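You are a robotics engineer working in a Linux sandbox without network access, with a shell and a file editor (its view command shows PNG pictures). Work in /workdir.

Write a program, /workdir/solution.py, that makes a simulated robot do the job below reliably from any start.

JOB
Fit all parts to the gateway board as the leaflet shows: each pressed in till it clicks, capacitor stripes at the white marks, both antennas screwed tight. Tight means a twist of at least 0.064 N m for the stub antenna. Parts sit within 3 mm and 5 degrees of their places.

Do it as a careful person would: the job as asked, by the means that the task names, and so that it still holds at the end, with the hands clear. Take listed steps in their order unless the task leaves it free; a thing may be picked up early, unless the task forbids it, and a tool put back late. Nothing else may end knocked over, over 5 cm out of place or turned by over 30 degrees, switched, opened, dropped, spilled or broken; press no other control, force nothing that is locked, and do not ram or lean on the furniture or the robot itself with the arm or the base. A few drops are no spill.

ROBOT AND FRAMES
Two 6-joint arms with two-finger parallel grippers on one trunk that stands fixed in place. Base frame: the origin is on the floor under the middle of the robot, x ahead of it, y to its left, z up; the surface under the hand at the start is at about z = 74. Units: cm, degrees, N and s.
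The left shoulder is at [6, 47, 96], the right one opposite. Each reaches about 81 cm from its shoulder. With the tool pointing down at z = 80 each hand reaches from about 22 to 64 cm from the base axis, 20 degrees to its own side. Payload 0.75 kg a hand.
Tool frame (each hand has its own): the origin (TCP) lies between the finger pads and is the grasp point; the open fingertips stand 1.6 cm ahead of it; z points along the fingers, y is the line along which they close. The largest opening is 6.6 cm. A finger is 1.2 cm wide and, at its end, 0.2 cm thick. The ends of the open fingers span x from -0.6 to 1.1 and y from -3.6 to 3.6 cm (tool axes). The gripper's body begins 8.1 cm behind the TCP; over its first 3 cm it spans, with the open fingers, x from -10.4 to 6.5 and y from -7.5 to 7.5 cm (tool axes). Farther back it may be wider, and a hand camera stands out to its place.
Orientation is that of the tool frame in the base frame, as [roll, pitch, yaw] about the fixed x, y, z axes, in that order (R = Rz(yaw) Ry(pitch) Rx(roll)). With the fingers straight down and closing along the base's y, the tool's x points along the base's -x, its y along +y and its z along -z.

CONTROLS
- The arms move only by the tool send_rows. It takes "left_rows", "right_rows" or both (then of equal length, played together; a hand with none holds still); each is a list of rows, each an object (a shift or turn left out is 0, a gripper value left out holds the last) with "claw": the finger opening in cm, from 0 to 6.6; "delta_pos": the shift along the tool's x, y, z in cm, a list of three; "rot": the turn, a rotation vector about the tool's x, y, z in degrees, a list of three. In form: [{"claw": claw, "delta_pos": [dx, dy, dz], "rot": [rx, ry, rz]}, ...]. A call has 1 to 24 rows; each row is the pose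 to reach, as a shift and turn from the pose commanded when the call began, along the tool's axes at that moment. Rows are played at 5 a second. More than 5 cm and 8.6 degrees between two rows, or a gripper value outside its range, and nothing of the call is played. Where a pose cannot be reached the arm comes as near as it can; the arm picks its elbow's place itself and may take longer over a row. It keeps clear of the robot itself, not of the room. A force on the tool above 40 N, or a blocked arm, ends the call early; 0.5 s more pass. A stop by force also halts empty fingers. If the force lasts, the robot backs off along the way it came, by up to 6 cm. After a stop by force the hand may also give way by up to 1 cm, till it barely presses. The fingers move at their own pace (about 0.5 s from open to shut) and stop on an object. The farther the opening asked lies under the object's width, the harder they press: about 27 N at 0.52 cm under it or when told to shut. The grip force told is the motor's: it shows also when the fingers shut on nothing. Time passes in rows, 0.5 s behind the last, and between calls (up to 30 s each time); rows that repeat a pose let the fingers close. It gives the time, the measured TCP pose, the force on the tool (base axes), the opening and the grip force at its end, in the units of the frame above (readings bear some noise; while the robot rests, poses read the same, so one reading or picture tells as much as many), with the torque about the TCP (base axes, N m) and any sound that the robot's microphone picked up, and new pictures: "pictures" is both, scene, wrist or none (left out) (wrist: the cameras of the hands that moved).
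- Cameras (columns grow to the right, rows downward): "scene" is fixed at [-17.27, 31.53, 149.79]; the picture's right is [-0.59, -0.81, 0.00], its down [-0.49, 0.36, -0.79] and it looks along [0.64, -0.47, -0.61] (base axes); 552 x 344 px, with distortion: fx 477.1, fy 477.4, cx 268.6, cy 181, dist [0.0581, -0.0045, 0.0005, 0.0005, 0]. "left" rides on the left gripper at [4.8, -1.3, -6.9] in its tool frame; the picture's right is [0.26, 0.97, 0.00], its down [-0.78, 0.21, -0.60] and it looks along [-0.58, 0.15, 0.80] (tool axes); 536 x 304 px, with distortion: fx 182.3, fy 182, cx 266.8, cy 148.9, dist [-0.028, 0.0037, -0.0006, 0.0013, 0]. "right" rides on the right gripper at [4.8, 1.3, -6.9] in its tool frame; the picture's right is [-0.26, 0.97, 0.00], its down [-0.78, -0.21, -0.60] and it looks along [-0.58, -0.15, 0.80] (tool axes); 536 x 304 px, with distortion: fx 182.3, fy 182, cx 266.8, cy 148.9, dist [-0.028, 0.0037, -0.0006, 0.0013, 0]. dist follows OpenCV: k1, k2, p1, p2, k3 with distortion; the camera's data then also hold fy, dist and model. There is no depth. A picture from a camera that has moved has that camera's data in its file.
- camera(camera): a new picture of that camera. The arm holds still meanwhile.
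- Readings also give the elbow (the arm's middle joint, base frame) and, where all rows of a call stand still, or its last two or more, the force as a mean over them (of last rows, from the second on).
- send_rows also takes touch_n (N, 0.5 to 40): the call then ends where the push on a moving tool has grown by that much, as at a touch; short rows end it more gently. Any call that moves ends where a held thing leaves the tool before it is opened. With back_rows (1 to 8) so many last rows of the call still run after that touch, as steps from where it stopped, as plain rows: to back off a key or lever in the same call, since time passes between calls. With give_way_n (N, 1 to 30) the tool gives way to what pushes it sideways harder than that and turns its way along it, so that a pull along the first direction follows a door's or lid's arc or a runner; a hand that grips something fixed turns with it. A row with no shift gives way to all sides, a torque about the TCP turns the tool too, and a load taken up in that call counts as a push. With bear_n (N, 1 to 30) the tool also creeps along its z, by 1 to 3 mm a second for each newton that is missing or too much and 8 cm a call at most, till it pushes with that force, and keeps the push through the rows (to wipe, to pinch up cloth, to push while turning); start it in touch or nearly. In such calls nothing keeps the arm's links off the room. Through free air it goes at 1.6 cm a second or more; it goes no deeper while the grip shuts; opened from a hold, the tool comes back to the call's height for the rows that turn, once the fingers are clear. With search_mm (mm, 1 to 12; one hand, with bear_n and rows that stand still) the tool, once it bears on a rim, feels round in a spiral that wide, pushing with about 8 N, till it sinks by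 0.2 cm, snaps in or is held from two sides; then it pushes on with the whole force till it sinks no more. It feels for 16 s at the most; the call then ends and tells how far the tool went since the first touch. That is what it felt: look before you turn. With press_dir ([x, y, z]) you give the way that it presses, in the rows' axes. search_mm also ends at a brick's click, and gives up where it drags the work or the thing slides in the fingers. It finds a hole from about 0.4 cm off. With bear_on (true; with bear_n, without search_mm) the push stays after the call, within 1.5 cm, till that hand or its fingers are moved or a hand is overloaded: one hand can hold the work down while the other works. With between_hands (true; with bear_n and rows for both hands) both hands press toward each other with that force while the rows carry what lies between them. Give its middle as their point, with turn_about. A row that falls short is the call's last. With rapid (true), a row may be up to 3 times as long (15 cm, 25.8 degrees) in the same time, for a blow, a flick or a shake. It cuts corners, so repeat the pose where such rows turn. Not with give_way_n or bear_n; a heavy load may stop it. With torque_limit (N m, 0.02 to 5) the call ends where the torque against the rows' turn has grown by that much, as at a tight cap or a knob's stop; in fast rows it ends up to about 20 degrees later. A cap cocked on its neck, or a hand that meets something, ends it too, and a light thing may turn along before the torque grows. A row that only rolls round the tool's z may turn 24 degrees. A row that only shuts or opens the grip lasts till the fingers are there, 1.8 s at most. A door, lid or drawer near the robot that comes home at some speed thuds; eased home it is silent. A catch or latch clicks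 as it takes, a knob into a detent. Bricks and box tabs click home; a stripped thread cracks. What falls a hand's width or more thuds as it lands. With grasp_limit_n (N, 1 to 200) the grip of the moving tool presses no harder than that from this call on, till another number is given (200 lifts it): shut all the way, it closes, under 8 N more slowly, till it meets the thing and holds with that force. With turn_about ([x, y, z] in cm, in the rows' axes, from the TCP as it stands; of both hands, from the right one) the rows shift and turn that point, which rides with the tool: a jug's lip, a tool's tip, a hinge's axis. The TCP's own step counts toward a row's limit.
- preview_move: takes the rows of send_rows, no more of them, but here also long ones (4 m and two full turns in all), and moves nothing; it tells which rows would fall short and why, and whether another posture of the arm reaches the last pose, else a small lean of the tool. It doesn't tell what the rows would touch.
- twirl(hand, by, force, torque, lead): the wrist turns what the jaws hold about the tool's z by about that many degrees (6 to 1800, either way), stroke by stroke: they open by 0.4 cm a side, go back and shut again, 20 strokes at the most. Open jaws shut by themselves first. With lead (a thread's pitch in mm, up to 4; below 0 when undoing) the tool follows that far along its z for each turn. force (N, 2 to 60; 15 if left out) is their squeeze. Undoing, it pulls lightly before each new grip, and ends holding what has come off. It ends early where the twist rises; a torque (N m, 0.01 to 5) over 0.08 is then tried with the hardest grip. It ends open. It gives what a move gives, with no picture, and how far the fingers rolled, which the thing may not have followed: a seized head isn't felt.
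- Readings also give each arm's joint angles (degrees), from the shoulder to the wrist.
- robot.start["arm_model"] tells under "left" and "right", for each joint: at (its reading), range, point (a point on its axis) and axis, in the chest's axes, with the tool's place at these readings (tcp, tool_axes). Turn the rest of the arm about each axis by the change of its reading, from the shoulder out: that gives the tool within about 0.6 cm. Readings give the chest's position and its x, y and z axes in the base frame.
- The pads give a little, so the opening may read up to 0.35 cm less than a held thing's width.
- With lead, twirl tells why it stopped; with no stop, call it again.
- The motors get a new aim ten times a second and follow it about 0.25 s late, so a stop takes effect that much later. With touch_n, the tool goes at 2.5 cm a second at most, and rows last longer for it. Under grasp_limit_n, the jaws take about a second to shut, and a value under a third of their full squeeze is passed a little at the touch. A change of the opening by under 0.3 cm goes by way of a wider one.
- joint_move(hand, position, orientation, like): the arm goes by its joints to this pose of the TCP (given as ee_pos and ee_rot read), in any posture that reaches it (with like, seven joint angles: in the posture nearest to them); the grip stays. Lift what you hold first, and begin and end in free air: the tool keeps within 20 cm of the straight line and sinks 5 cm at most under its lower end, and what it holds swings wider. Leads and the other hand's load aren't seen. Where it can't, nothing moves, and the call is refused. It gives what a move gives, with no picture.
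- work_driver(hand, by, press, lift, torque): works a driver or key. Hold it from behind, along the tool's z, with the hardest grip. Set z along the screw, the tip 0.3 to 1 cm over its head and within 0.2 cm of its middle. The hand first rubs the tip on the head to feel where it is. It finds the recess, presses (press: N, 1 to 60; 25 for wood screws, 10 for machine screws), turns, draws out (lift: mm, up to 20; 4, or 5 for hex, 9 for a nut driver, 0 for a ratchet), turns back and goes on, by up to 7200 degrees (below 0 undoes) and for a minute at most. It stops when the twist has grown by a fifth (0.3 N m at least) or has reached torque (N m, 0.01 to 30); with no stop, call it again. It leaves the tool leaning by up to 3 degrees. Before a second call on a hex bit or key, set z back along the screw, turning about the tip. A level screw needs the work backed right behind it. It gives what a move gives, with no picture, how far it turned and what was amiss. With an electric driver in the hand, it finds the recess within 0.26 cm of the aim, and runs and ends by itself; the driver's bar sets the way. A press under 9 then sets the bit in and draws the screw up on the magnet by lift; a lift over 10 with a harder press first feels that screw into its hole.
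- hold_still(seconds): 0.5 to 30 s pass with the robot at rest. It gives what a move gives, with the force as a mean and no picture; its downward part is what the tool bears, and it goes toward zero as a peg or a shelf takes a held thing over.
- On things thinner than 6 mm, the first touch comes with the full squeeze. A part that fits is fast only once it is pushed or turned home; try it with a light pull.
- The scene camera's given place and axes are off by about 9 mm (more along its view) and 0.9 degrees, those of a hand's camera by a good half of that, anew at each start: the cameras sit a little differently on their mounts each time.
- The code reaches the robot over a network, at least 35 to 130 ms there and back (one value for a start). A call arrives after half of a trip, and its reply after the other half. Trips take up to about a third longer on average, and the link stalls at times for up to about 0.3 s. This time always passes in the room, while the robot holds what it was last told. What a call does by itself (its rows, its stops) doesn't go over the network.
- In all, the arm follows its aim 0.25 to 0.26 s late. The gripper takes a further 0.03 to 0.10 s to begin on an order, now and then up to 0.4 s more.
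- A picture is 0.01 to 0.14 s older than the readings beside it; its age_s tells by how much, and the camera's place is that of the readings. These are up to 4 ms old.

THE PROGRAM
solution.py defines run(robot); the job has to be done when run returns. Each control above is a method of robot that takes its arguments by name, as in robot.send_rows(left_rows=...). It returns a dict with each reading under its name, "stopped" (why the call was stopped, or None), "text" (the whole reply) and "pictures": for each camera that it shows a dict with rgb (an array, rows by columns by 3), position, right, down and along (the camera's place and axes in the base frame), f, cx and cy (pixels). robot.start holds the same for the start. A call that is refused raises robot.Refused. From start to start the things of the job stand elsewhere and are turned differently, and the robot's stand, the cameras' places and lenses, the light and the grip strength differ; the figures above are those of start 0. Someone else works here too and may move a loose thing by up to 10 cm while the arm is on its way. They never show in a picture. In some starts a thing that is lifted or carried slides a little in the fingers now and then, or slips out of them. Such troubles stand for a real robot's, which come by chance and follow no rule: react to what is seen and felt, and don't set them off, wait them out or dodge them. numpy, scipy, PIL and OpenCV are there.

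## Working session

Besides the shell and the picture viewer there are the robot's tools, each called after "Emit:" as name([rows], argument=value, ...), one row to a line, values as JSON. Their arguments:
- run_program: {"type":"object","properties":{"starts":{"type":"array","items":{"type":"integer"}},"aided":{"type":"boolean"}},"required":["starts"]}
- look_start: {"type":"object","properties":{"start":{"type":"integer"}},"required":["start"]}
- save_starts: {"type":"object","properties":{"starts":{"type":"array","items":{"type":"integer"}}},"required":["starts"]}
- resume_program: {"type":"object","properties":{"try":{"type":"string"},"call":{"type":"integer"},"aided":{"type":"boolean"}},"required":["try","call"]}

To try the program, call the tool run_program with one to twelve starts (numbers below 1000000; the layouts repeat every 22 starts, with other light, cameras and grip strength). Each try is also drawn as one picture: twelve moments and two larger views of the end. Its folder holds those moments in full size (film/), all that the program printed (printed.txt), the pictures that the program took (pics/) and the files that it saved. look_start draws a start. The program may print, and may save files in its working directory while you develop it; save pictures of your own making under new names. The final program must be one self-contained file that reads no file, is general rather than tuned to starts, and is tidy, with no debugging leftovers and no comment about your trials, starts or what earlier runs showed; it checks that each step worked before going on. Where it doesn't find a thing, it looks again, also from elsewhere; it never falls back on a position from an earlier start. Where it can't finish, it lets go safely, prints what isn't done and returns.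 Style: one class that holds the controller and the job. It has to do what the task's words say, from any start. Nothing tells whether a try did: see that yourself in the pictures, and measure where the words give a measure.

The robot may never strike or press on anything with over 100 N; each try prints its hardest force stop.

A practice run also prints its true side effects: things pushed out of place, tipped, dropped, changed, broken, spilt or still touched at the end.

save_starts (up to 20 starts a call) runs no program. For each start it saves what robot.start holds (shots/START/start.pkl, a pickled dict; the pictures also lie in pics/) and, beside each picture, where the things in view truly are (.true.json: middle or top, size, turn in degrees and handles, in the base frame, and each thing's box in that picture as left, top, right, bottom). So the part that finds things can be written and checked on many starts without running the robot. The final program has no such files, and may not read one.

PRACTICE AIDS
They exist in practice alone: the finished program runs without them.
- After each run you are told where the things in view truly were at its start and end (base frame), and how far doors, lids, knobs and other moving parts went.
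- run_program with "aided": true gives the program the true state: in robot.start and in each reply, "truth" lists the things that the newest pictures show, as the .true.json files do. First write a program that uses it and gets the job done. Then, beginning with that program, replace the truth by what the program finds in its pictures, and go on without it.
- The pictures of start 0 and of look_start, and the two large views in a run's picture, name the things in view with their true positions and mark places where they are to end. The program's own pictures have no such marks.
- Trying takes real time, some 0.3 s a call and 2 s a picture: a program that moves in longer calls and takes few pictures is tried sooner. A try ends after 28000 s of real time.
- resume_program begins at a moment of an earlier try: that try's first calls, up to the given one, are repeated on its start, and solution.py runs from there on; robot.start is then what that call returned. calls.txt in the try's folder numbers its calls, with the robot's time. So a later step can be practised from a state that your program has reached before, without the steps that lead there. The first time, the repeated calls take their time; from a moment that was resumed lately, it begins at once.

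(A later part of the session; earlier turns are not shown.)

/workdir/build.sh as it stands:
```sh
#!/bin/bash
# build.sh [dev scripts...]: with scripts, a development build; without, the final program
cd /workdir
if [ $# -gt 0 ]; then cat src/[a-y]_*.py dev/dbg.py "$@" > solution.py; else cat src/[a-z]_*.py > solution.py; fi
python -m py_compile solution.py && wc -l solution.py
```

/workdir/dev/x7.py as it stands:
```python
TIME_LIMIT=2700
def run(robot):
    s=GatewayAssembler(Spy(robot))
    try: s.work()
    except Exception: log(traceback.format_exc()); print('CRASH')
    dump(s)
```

```bash
cd /workdir; cat src/o_find.py src/p_plan.py src/r_screw.py
```

```text
    # ------------------------------------------------------------ finding the parts

    def place_of(self, part):
        """A part's pose; one in a hand goes with that hand."""
        for hand, arm in self.arms.items():
            if arm.held is part:
                part.place = self.tool(hand) @ part.in_hand
        return part.place

    def site_at(self, point, others):
        """What a part near this point can rest on."""
        def near(things, reach):
            return [thing for thing in things if (thing.normals @ point + thing.heights).max() < reach]

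        ground = near([placed(body, self.station) for body in TRAYS + CARRIER], 3.5)
        under = [body.high[2] for body in ground if np.isfinite(entry(body.body, apply(inverse(body.place), point + 9 * EZ), -EZ))]
        props = [placed(body, self.station) for body in POCKETS] + [placed(LEAFLET, self.leaflet)]
        props += [placed(part.kind.hull, part.place) for part in others]
        local = np.abs(apply(inverse(self.station), point)[:2] - (1.5, 0))
        mid_tray = local[0] < 6 and 21 < local[1] < 42
        return Record(floor=max(under, default=TABLE_HEIGHT), ground=ground,
                      may_lean=bool(near(props, 2.8) or (ground and not mid_tray)))

    def patches_at(self, views, point, others, radius=4.2):
        """The pieces round a point of the views that show it best."""
        views = sorted((view for view in views if shows(view, point, 2)),
                       key=lambda view: np.linalg.norm(view.camera[:3, 3] - point) - 12 * shows(view, point, 16))
        patches = [patch_of(view, point, radius, others, [(CARRIER[0], self.station)]) for view in views[:3]]
        return [patch for patch in patches if patch]

    def others(self, part):
        return [other for other in self.parts if other is not part]

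    def forget(self, part):
        """Notes that a part has left its place, near which it is to be sought."""
        self.parts = self.others(part)
        self.vacated.append(middle_of(part.kind, part.place) * (1, 1, 0) + (TABLE_HEIGHT + 1) * EZ)

    def is_gone(self, part, views):
        """Whether one of these views shows that a part is not where it was."""
        patches = self.patches_at(views, middle_of(part.kind, part.place), self.others(part), 3.2)
        return any(most > part.kind.area / 2 and score < -0.15 * most
                   for score, most in (fine_score(part.kind, part.place, [patch]) for patch in patches))

    def perceive(self, views):
        """Brings the list of loose parts in line with these views; gives the parts that are new."""
        for part in [part for part in self.parts if part.state == "loose"]:
            if self.is_gone(part, views):
                self.forget(part)
        found, tried = [], []
        for _ in range(3):
            blobs = sorted((blob for view in views for blob in blobs_in(view, self.parts)), key=lambda b: -b.worth)
            count = len(found)
            for blob in blobs:
                pixel = project(blob.view.lens, apply(inverse(blob.view.camera), blob.point)).astype(int)
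                if covered_by(blob.view, found[count:], 0.5)[pixel[1], pixel[0]] or any(
                        blob.colours == old.colours and np.linalg.norm(blob.point - old.point) < 1.2 for old in tried):
                    continue
                tried.append(blob)
                part = self.part_at(blob, views)
                if part:
                    self.parts.append(part)
                    found.append(part)
            if len(found) == count:
                break
        return found

    def part_at(self, blob, views):
        """The loose part that a blob shows, if any."""
        done = [part.kind for part in self.parts if part.state != "loose"]
        kinds = [kind for kind in MODELS if kind.colour in blob.colours and blob.area < 6 * kind.area
                 and sum(other is kind for other in done) < len(kind.sockets)]
        patches = self.patches_at(views, blob.point, self.parts)
        if not kinds or not patches:
            return None
        fit = recognise(kinds, blob, self.site_at(blob.point, self.parts), patches, self.rng)
        close = sum(patch.scale > 9 for patch in patches)
        if fit.score < (0.3 if close else 0.05) * fit.most or fit.most < 0.4 * fit.kind.area:
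            return None
        return Record(kind=fit.kind, place=fit.place, flat=fit.flat, match=fit.score / fit.most, state="loose",
                      examined=close > 1)

    def examine(self, part):
        """Looks at a part closely from two sides and recognises it and its neighbours anew."""
        middle, views, hands = middle_of(part.kind, part.place), [], HANDS
        telling = part.place[:3, 2] if abs(part.place[2, 2]) < 0.7 else -part.place[:3, 0]

        def dislike(sights, q):
            if not views:
                return 0.5 * np.abs(slant(sights) - 30) + 8 * sights @ telling
            apart = np.degrees(np.arccos(np.clip(sights @ unit(middle - views[0].camera[:3, 3]), -1, 1)))
            return np.maximum(slant(sights) - 45, 0) - np.minimum(apart, 50)

        while len(views) < 2:
            hand, q = self.viewpoint(hands, middle, (12.5, 14, 16, 19), dislike, part)
            views, hands = views + [self.look_from(hand, q)], [hand]
            if self.is_gone(part, views[-1:]):
                return self.perceive(views[-1:])
        self.parts = [other for other in self.others(part) if other.state != "loose" or other.examined
                      or np.linalg.norm(middle_of(other.kind, other.place) - middle) > 5]
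        return self.perceive(views)

    # ------------------------------------------------------------ planning

    def seat_of(self, kind, socket):
        return self.station @ pose(kind.seat + (*SOCKETS[socket][0], 0))

    def staging_places(self, part, rests):
        """Poses in which a part could be laid down on free mat, to be taken up anew."""
        spots = grid(np.arange(25, 46, 1.5), np.arange(-62, 46, 1.5), TABLE_HEIGHT + 0.3)
        room = np.min([(spots @ o.normals.T + o.heights).max(1) for o in self.obstacles(part)], 0)
        crowded = 6 * np.maximum(6 - room, 0) + 999 * (room < 3.2)
        chosen = {np.argmin(np.linalg.norm(spots[:, :2] - wish, axis=1) + crowded) for wish in ((30, 0), (35, -30), (36, 25))}
        spins = pose(rotation=about(EZ, np.arange(0, 360, 20)))
        return np.concatenate([pose(spots[i] - 0.3 * EZ) @ spins @ rest for rest in rests for i in chosen])

    def reach_room(self, hand, tools):
        """The room that true tool poses leave the joints, in degrees; beyond reach it falls with the distance."""
        wrists = apply(inverse(self.arms[hand].base), tools[:, :3, 3] - HAND_LENGTH * tools[:, :3, 2])
        beyond = np.linalg.norm(wrists - SHOULDER[hand], axis=1) - UPPER_ARM - FOREARM
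        return np.where(beyond > 0, -15 - 5 * beyond, self.posture(hand, tools)[1])

    def awkwardness(self, hand, tools):
        """How ill true tool poses suit an arm for fine work; infinite where it cannot do it."""
        q, room = self.posture(hand, tools)
        room = np.minimum(room, self.posture(hand, shifted(tools, 3 * EZ))[1])
        reach = np.linalg.norm((tools[:, :3, 3] - SHOULDER[hand])[:, :2], axis=1)
        cants = np.degrees(np.arcsin(np.abs(tools[:, 2, 1]).clip(0, 1)))
        cost = ((slant(tools[:, :3, 2]) / 32) ** 2 + (cants / 14) ** 2 + np.maximum(12 - room, 0) ** 2 / 20
                + np.maximum(reach - 50, 0) / 8 + np.maximum(25 - np.abs(q[:, 4]), 0) / 5)
        return np.where(room > 2, cost, np.inf)

    def plan(self, part, sockets):
        """The first carry on the best route of a part into one of these sockets, or with none to a free spot."""
        kind, grasps, obstacles = part.kind, grasps_of(part.kind), self.obstacles(part)
        seats = [(socket, self.seat_of(kind, socket) @ pose(rotation=spin)) for socket in sockets for spin in kind.symmetry[:4]]
        places = np.array([part.place] + [seat for _, seat in seats] + list(self.staging_places(part, kind.rests)))
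        seated = (np.arange(len(places)) > 0) & (np.arange(len(places)) <= len(seats))
        goals = seated if sockets else np.arange(len(places)) > 0
        usual = pose([grasp.places[grasp.cost.argmin()] for grasp in grasps], [grasp.axes for grasp in grasps])
        ups = places[:, 2, :3]
        leans = np.degrees(np.arccos(np.clip(-ups @ usual[:, :3, 2].T, -1, 1)))
        cants = np.degrees(np.arcsin(np.abs(ups @ usual[:, :3, 1].T).clip(0, 1)))
        able = np.nonzero((leans < 58) & (cants < np.where(np.arange(len(places)) == 0, 50, 35)[:, None]))
        tools = places[able[0]] @ usual[able[1]]
        costs = np.full((2, *leans.shape), np.inf, np.float32)
        for i, hand in enumerate(HANDS):
            costs[i][able] = self.awkwardness(hand, tools) * (1 + 0.5 * seated[able[0]])
        if kind.name == "capacitor":
            top_in_sight = unit((usual @ MOUNT["right"])[:, :3, 3] - kind.height * EZ)[:, 2] > 0.55
            costs[:, seated[:, None] & ~top_in_sight] = np.inf
        for setback in self.setbacks_at(part):
            if setback.hand:
                costs[HANDS.index(setback.hand), 0, angle_of((part.place @ usual)[:, :3, :3] @ setback.axes.T) < 25] += 4
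        costs[:, 0] += (0 if part.flat else 1) * leans[0] / 20
        known = {}

        def snugness(p, g):
            if (p, g) not in known:
                own = [placed(body, places[p]) for body in kind.bulk[1:]]
                known[p, g] = tip_costs(grasps[g], places[p], obstacles + own, 0.12 if seated[p] else 0.02)
            return known[p, g]

        checked = {}
        for _ in range(600):
            route = cheapest_route(costs, goals, REGRASP_TOLL)
            if route is None:
                break
            fresh = [carry for carry in route if carry not in checked]
            if not fresh:
                carry = checked[route[0]]
                carry.socket = seats[route[0][3] - 1][0] if seated[route[0][3]] else None
                carry.more = len(route) - 1
                return carry
            for h, g, a, b in fresh:
                grasp, hand = grasps[g], HANDS[h]
                rating = grasp.cost + snugness(a, g) + snugness(b, g)
                hold = pose(grasp.places[rating.argmin()], grasp.axes)
                openings = [self.free_opening(hand, places[p] @ hold, grasp.width, obstacles) if np.isfinite(rating.min())
                            else grasp.width if np.isfinite(snugness(p, g).min()) else None for p in (a, b)]
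                for p, opening in zip((a, b), openings):
                    if opening is None:
                        costs[h, p, g] = np.inf
                if None not in openings:
                    costs[h, b if a == 0 and not seated[b] else a, g] += rating.min() + 2 * (openings[0] < grasp.width + 1)
                    checked[h, g, a, b] = Record(hand=hand, hold=hold, width=grasp.width, opening=openings[0],
                                                 release=openings[1], goal=places[b], rough=False)
        return None

    def free_opening(self, hand, tool, width, obstacles):
        """The opening with which a hand can come down to this pose and close without touching anything, or None."""
        tools = shifted(tool, np.outer([0, 1.5], way_in(tool)))

        def free(opening):
            return clearance(tools, *hand_skin(self.arms[hand].mount, opening), obstacles, 0.5).min() > -0.01

        if self.posture(hand, tools)[1].min() > 1 and free(width):
            return next(filter(free, np.minimum(width + np.array([1.4, 0.9, 0.5]), OPEN)), None)
        return None

    def plan_snatch(self, part):
        """A rough grasp, askew if need be, for a part that lies where no proper one is possible."""
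        kind, obstacles = part.kind, self.obstacles(part)
        points, margins = hand_skin(np.eye(4), 0)
        finger = np.arange(len(FINGER_SKIN))

        def holds(hand, start, steps):
            axes = turn(steps[:, :3]) @ start
            spans = kind.hull.vertices @ axes[:, :, 1].T
            tips = kind.bulk[0].vertices.mean(0) + (axes[:, :, ::2] @ steps[:, 3:, None])[..., 0]
            tips += axes[:, :, 1] * ((spans.min(0) + spans.max(0)) / 2 - (tips * axes[:, :, 1]).sum(1))[:, None]
            hold, opening = pose(tips, axes) @ pose(-FINGERTIP), np.ptp(spans, axis=0) + 0.8
            tools = part.place @ hold
            room = clearance(tools, *(rows[2 * len(finger):] for rows in hand_skin(self.arms[hand].mount, 0)), obstacles, 0.3)
            for side in (1, -1):
                room = np.minimum(room, clearance(tools @ pose(np.outer(side * opening / 2, EY)), points[finger] * (1, side, 1),
                                                  margins[finger], obstacles, 0.3))
            flaws = (np.maximum(-room, 0) + np.maximum(opening - OPEN, 0) + np.maximum(4 - self.reach_room(hand, tools), 0) / 10)
            cost = askew_cost(kind, hold) + (np.abs(tools[:, 2, 1]) / 0.3) ** 2 + 3 * (0.3 - room) + 60 * flaws
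            for setback in self.setbacks_at(part):
                cost += 4 * (setback.hand == hand and angle_of(tools[:, :3, :3] @ setback.axes.T) < 20)
            return cost, hold, opening, flaws

        options = []
        for hand in HANDS:
            starts = part.place[:3, :3].T @ ATTITUDES
            starts = starts[self.posture(hand, pose(middle_of(kind, part.place), ATTITUDES) @ pose(-FINGERTIP))[1] > 0]
            if len(starts):
                for start in starts[np.argsort(holds(hand, starts, np.tile([0, 0, 0, 0, 0.2], (len(starts), 1)))[0])[:6]]:
                    step = best_of(lambda steps: -holds(hand, start, steps)[0], (8, 8, 8, 0.4, 0.4), 8, 80, self.rng)[0]
                    cost, hold, opening, flaws = (value[0] for value in holds(hand, start, step[None]))
                    if flaws < 0.08 and cost < 30:
                        options.append(Record(cost=cost, hand=hand, hold=hold, opening=min(opening, OPEN), rough=True,
                                              width=np.ptp(kind.bulk[0].vertices, axis=0)[np.abs(hold[:3, 1]).argmax()]))
        return min(options, key=lambda option: option.cost, default=None)

    # ------------------------------------------------------------ screwing an antenna on

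    def plan_strokes(self, part):
        """The hand, the hold and the range of angles for the longest easy strokes on an antenna: on its nut if there is room."""
        obstacles, angles, options = self.obstacles(part), np.arange(360, -360, -STROKE_STEP), []
        for hand, lean, (height, width) in itertools.product(HANDS, (0, 15, -15, 24, -24, 32, -32, 40, -40), ANTENNA_GRIPS):
            axes = about(EY, lean) @ DOWN
            hold = pose(height * EZ - axes @ STROKE_GRIP, axes)
            tools = pose(part.place[:3, 3], about(EZ, angles)) @ hold
            q, costs = self.posture(hand, tools)[0], self.awkwardness(hand, tools)
            good = np.isfinite(costs) & (np.abs(np.diff(q, axis=0, append=q[-1:])).max(1) < 20)
            for opening, room in ((1.6, 0), (STROKE_OPENING, 0.3)):
                good &= clearance(tools, *hand_skin(self.arms[hand].mount, opening), obstacles, 0.5) > room
            for first, count in itertools.product(range(45), range(5, 24, 2)):
                if good[first:first + count].all():
                    mine = costs[first:first + count]
                    options.append(Record(cost=30 / (count - 1) ** 0.5 + mine.mean() + mine.max() / 2 + height, hand=hand,
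                                          hold=hold, width=width, angles=angles[first:first + count]))
        if not options:
            raise Trouble("no hand can turn the antenna")
        return min(options, key=lambda option: option.cost)

    def stroke_path(self, strokes, axis):
        """The joint readings along a stroke that tightens."""
        return self.posture(strokes.hand, pose(axis, about(EZ, strokes.angles)) @ strokes.hold)[0]

    def stroke(self, strokes, axis, usual=None):
        """Turns the antenna under a light push and goes back open; gives the twists read, and whether they rose well over the
        usual ones. Without these, the fingers stay open, which shows the twist of the arm's own friction."""
        hand, arm, foot = strokes.hand, self.arms[strokes.hand], inverse(strokes.hold)
        path, twists, stiff = self.stroke_path(strokes, axis), [], False
        start = self.tool_at(hand, path[0]) @ foot
        self.creep(hand, start, foot)
        self.line_up(hand, start, foot, 0.1)
        if usual is not None:
            self.rest(hand, 0)
            if abs(arm.width - strokes.width) > 0.3:
                raise Trouble("the antenna is not between the fingers")
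        for end in range(3, len(path) + 1, 2):
            self.follow(hand, path[end - 2:end], False, force=usual is not None and (foot, -3 * EZ))
            twists.append(self.reply[hand + "_ft_torque"][2])
            if arm.width < 0.6:
                raise Trouble("the fingers slid off the antenna")
            stiff = usual is not None and (twists - usual[:len(twists)])[-3:].sum() > min(3, len(usual)) * TIGHT_TWIST
            if stiff:
                break
        self.rest(hand, STROKE_OPENING)
        self.follow(hand, self.stroke_path(strokes, axis + 0.2 * EZ)[end - 2::-1])
        return twists, stiff

    def tighten(self, part):
        """Screws down an antenna that stands on its jack, till it is stiff in two strokes running."""
        strokes = self.plan_strokes(part)
        hand, stiff_before = strokes.hand, False
        self.use(hand)
        self.rest(hand, STROKE_OPENING)
        view = self.go_over(hand, self.tool_at(hand, self.stroke_path(strokes, part.place[:3, 3])[0]), 1.5)
        axis = (self.board_shift(view) @ part.place)[:3, 3]
        easy, last_turn = [self.stroke(strokes, axis)[0]], part.turns + 5
        while not part.tight and part.turns < last_turn:
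            twists, stiff = self.stroke(strokes, axis, np.median(easy, 0))
            part.turns += len(twists) * 2 * STROKE_STEP / 360
            part.tight, stiff_before = stiff and stiff_before and part.turns > THREAD_TURNS, stiff
            easy += [] if stiff or part.turns > THREAD_TURNS else [twists]
        self.lift(hand, 6.5)
```

```bash
cd /workdir; ./build.sh dev/x7.py
```

```text
2451 solution.py
```

Emit:
run_program(starts=[0,2,5,12], aided=true)

```text
start 0: the program ran to its end; ended at 2774 s after 1644 calls; force stops 0; side effects: none; picture: runs/021_start0/film.png
truly, at the start (base frame, cm): medium shield can middle [53.1, 21.1, 74.9], turned 135.0 degrees; small shield can middle [39.7, -47.1, 74.6], turned 29.0 degrees; long shield can middle [44.9, 11.1, 75.0], turned -87.0 degrees; heat sink middle [61.7, -70.5, 75.4], turned -7.0 degrees; heat sink middle [27.8, -9.3, 75.0], turned -2.0 degrees; blade fuse middle [55.2, -55.4, 74.7], turned -122.0 degrees; blade fuse middle [57.4, -8.4, 74.6], turned -84.0 degrees; three-way terminal plug middle [66.3, -35.7, 75.2], turned 34.0 degrees; four-way terminal plug middle [68.8, -16.6, 75.2], turned -12.0 degrees; five-way terminal plug middle [46.3, -75.4, 75.2], turned 38.0 degrees; plug-in relay middle [34.9, 0.2, 75.7], turned 88.0 degrees; plug-in relay middle [29.4, -61.6, 75.7], turned 65.0 degrees; plug-in relay middle [33.6, -20.5, 75.7], turned 96.0 degrees; capacitor middle [66.4, -48.9, 75.1], turned -135.0 degrees; capacitor middle [33.8, -40.4, 75.1], turned -65.0 degrees; radio card middle [65.9, -59.2, 74.8], turned 134.0 degrees
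truly, at the end (base frame, cm): medium shield can middle [57.4, -19.0, 77.3], turned -90.0 degrees; small shield can middle [57.4, -24.2, 77.3], turned -180.0 degrees; long shield can middle [57.4, -30.2, 77.3], turned -90.0 degrees; heat sink middle [51.7, -21.2, 78.1], turned 90.0 degrees; heat sink middle [51.7, -26.6, 78.1], turned 90.0 degrees; blade fuse middle [46.1, -26.6, 78.2], turned -90.0 degrees; blade fuse middle [46.1, -29.2, 78.2], turned -90.0 degrees; three-way terminal plug middle [45.6, -13.4, 78.5], turned -90.0 degrees; four-way terminal plug middle [35.7, -30.2, 75.2], turned 71.0 degrees; five-way terminal plug middle [27.9, -30.1, 74.7], turned 30.0 degrees; plug-in relay middle [28.1, -21.0, 74.8], turned 91.0 degrees; plug-in relay middle [25.3, -40.9, 75.7], turned 171.0 degrees; plug-in relay middle [37.1, -22.4, 75.7], turned 90.0 degrees; capacitor middle [66.4, -48.9, 75.1], turned -135.0 degrees; capacitor middle [33.8, -40.4, 75.1], turned -65.0 degrees; radio card middle [65.9, -59.2, 74.8], turned 134.0 degrees
Not done: 4-way plug in J2, 5-way plug in J3, relay in K1, relay in K2, relay in K3, capacitor in C1, capacitor in C2, orange radio card in M1, purple radio card in M2, antenna in ANT1, antenna in ANT2.
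t 2773.9 seated 8

start 2: the program ran to its end; ended at 2714 s after 1611 calls; force stops 3, the hardest at 44 N; side effects: none; picture: runs/021_start2/film.png
truly, at the start (base frame, cm): medium shield can middle [36.1, 17.8, 74.6], turned -134.0 degrees; small shield can middle [46.8, -54.0, 75.1], turned 144.0 degrees; long shield can middle [27.5, 2.3, 74.6], turned -160.0 degrees; heat sink middle [34.5, -59.7, 75.0], turned 116.0 degrees; heat sink middle [61.9, -13.0, 75.0], turned 52.0 degrees; blade fuse middle [60.6, -38.3, 74.2], turned 34.0 degrees; blade fuse middle [52.1, -13.4, 74.6], turned -59.0 degrees; three-way terminal plug middle [33.6, -27.6, 75.2], turned -117.0 degrees; four-way terminal plug middle [50.8, -2.2, 75.7], turned 89.0 degrees; five-way terminal plug middle [66.3, -66.8, 75.2], turned -57.0 degrees; plug-in relay middle [51.0, 18.7, 75.7], turned 62.0 degrees; plug-in relay middle [29.8, -76.5, 75.7], turned 0.0 degrees; plug-in relay middle [44.7, 11.0, 76.3], turned 179.0 degrees; capacitor middle [57.2, -61.6, 75.6], turned -26.0 degrees; capacitor middle [51.4, -53.3, 75.6], turned -14.0 degrees; radio card middle [51.1, -47.4, 75.3], turned 80.0 degrees
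truly, at the end (base frame, cm): medium shield can middle [53.8, -24.0, 77.2], turned -90.0 degrees; small shield can middle [53.8, -29.2, 77.2], turned 0.0 degrees; long shield can middle [53.8, -35.2, 77.2], turned -90.0 degrees; heat sink middle [48.0, -31.6, 77.9], turned 90.0 degrees; heat sink middle [48.0, -26.2, 77.9], turned -89.0 degrees; three-way terminal plug middle [41.9, -18.4, 77.9], turned -91.0 degrees; four-way terminal plug middle [41.9, -22.5, 77.9], turned -90.0 degrees; five-way terminal plug middle [41.9, -27.3, 78.0], turned -90.0 degrees; plug-in relay middle [42.4, -39.6, 78.5], turned 90.0 degrees; plug-in relay middle [42.4, -42.2, 78.5], turned -90.0 degrees; plug-in relay middle [42.4, -37.0, 78.6], turned 90.0 degrees; capacitor middle [32.2, -30.2, 75.1], turned -40.0 degrees; capacitor middle [27.9, -24.4, 75.1], turned 19.0 degrees; radio card middle [51.1, -47.4, 75.3], turned 80.0 degrees; radio card middle [56.1, 7.9, 75.1], turned 99.0 degrees; stub antenna middle [43.5, -8.7, 77.4], turned -90.0 degrees
Not done: capacitor in C1, capacitor in C2, orange radio card in M1, purple radio card in M2, antenna in ANT1, antenna in ANT2.
t 2713.5 seated 13

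start 5: the program ran to its end; ended at 2704 s after 1363 calls; force stops 1, the hardest at 40 N; side effects: none; picture: runs/021_start5/film.png
truly, at the start (base frame, cm): medium shield can middle [69.8, -26.5, 74.6], turned -134.0 degrees; small shield can middle [51.0, -79.6, 75.1], turned 122.0 degrees; long shield can middle [68.3, -11.6, 74.6], turned 27.0 degrees; heat sink middle [66.4, -83.6, 75.0], turned 139.0 degrees; heat sink middle [30.1, -21.0, 75.0], turned 88.0 degrees; blade fuse middle [25.9, -62.5, 74.2], turned -50.0 degrees; blade fuse middle [42.6, -28.2, 74.6], turned -13.0 degrees; three-way terminal plug middle [70.0, -36.4, 75.2], turned 76.0 degrees; four-way terminal plug middle [38.0, -14.1, 75.2], turned -117.0 degrees; five-way terminal plug middle [58.9, -68.4, 75.7], turned -129.0 degrees; plug-in relay middle [51.0, -1.3, 76.2], turned 72.0 degrees; plug-in relay middle [41.2, -82.8, 75.7], turned -106.0 degrees; plug-in relay middle [54.9, 14.1, 75.7], turned -67.0 degrees; capacitor middle [65.1, -63.6, 75.1], turned -10.0 degrees; capacitor middle [55.9, -58.6, 76.2], turned -45.0 degrees; radio card middle [30.2, -74.7, 74.6], turned -112.0 degrees
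truly, at the end (base frame, cm): medium shield can middle [58.8, -29.0, 77.2], turned -91.0 degrees; small shield can middle [58.8, -34.2, 77.2], turned -90.0 degrees; long shield can middle [58.8, -40.2, 77.2], turned 89.0 degrees; heat sink middle [53.0, -36.6, 77.9], turned -90.0 degrees; heat sink middle [53.0, -31.2, 77.9], turned -90.0 degrees; blade fuse middle [25.9, -62.5, 74.2], turned -50.0 degrees; blade fuse middle [35.6, -30.7, 74.2], turned 151.0 degrees; three-way terminal plug middle [46.9, -23.4, 77.9], turned -90.0 degrees; four-way terminal plug middle [46.9, -27.5, 78.0], turned -90.0 degrees; five-way terminal plug middle [46.7, -32.3, 78.2], turned -90.0 degrees; plug-in relay middle [47.3, -42.0, 78.5], turned -90.0 degrees; plug-in relay middle [47.3, -44.6, 78.5], turned 90.0 degrees; plug-in relay middle [47.4, -47.2, 78.5], turned 90.0 degrees; capacitor middle [31.6, -34.2, 75.1], turned 20.0 degrees; capacitor middle [31.4, 2.6, 75.1], turned 90.0 degrees; radio card middle [30.2, -74.7, 74.6], turned -112.0 degrees
Not done: red fuse in F1, blue fuse in F2, capacitor in C1, capacitor in C2, orange radio card in M1, purple radio card in M2, antenna in ANT1, antenna in ANT2.
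t 2704.1 seated 11

start 12: the program ran to its end; ended at 2766 s after 1434 calls; force stops 1, the hardest at 48 N; side effects: none; picture: runs/021_start12/film.png
truly, at the start (base frame, cm): medium shield can middle [46.0, 19.6, 75.1], turned -47.0 degrees; small shield can middle [61.7, -29.3, 74.6], turned -33.0 degrees; long shield can middle [53.2, 15.1, 75.1], turned -46.0 degrees; heat sink middle [27.4, -21.4, 75.0], turned -155.0 degrees; heat sink middle [31.1, 7.6, 75.0], turned 180.0 degrees; blade fuse middle [45.8, -31.9, 74.7], turned 82.0 degrees; blade fuse middle [37.5, 8.8, 74.2], turned -35.0 degrees; three-way terminal plug middle [34.1, -16.9, 75.2], turned 20.0 degrees; four-way terminal plug middle [57.9, 23.1, 75.7], turned 174.0 degrees; five-way terminal plug middle [33.8, -28.4, 75.2], turned -136.0 degrees; plug-in relay middle [30.8, 27.3, 75.7], turned 178.0 degrees; plug-in relay middle [49.2, -39.2, 76.2], turned 50.0 degrees; plug-in relay middle [30.2, -10.8, 75.7], turned 63.0 degrees; capacitor middle [51.8, -35.8, 75.6], turned -82.0 degrees; capacitor middle [53.2, -29.8, 75.6], turned 0.0 degrees; radio card middle [54.6, -45.3, 75.1], turned -166.0 degrees
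truly, at the end (base frame, cm): medium shield can middle [62.3, -6.4, 77.7], turned -101.0 degrees; small shield can middle [61.2, -11.4, 77.7], turned -12.0 degrees; long shield can middle [31.2, -19.6, 74.6], turned 121.0 degrees; heat sink middle [56.2, -7.3, 78.4], turned 78.0 degrees; heat sink middle [55.1, -12.6, 78.4], turned 79.0 degrees; blade fuse middle [49.6, -11.4, 78.4], turned 78.0 degrees; blade fuse middle [49.0, -14.0, 78.3], turned 78.0 degrees; three-way terminal plug middle [28.6, -36.4, 75.1], turned -108.0 degrees; four-way terminal plug middle [33.1, 19.2, 74.7], turned -63.0 degrees; five-way terminal plug middle [31.8, -28.5, 74.7], turned -30.0 degrees; plug-in relay middle [33.2, -45.2, 75.7], turned -89.0 degrees; plug-in relay middle [34.8, -38.0, 75.7], turned -90.0 degrees; plug-in relay middle [22.1, -26.0, 74.8], turned 170.0 degrees; capacitor middle [51.8, -35.8, 75.6], turned -82.0 degrees; capacitor middle [53.2, -29.8, 75.6], turned 0.0 degrees; radio card middle [54.6, -45.3, 75.1], turned -166.0 degrees
Not done: 3-way plug in J1, 4-way plug in J2, 5-way plug in J3, relay in K1, relay in K2, relay in K3, capacitor in C1, capacitor in C2, orange radio card in M1, purple radio card in M2, antenna in ANT1, antenna in ANT2.
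t 2766.3 seated 7
```

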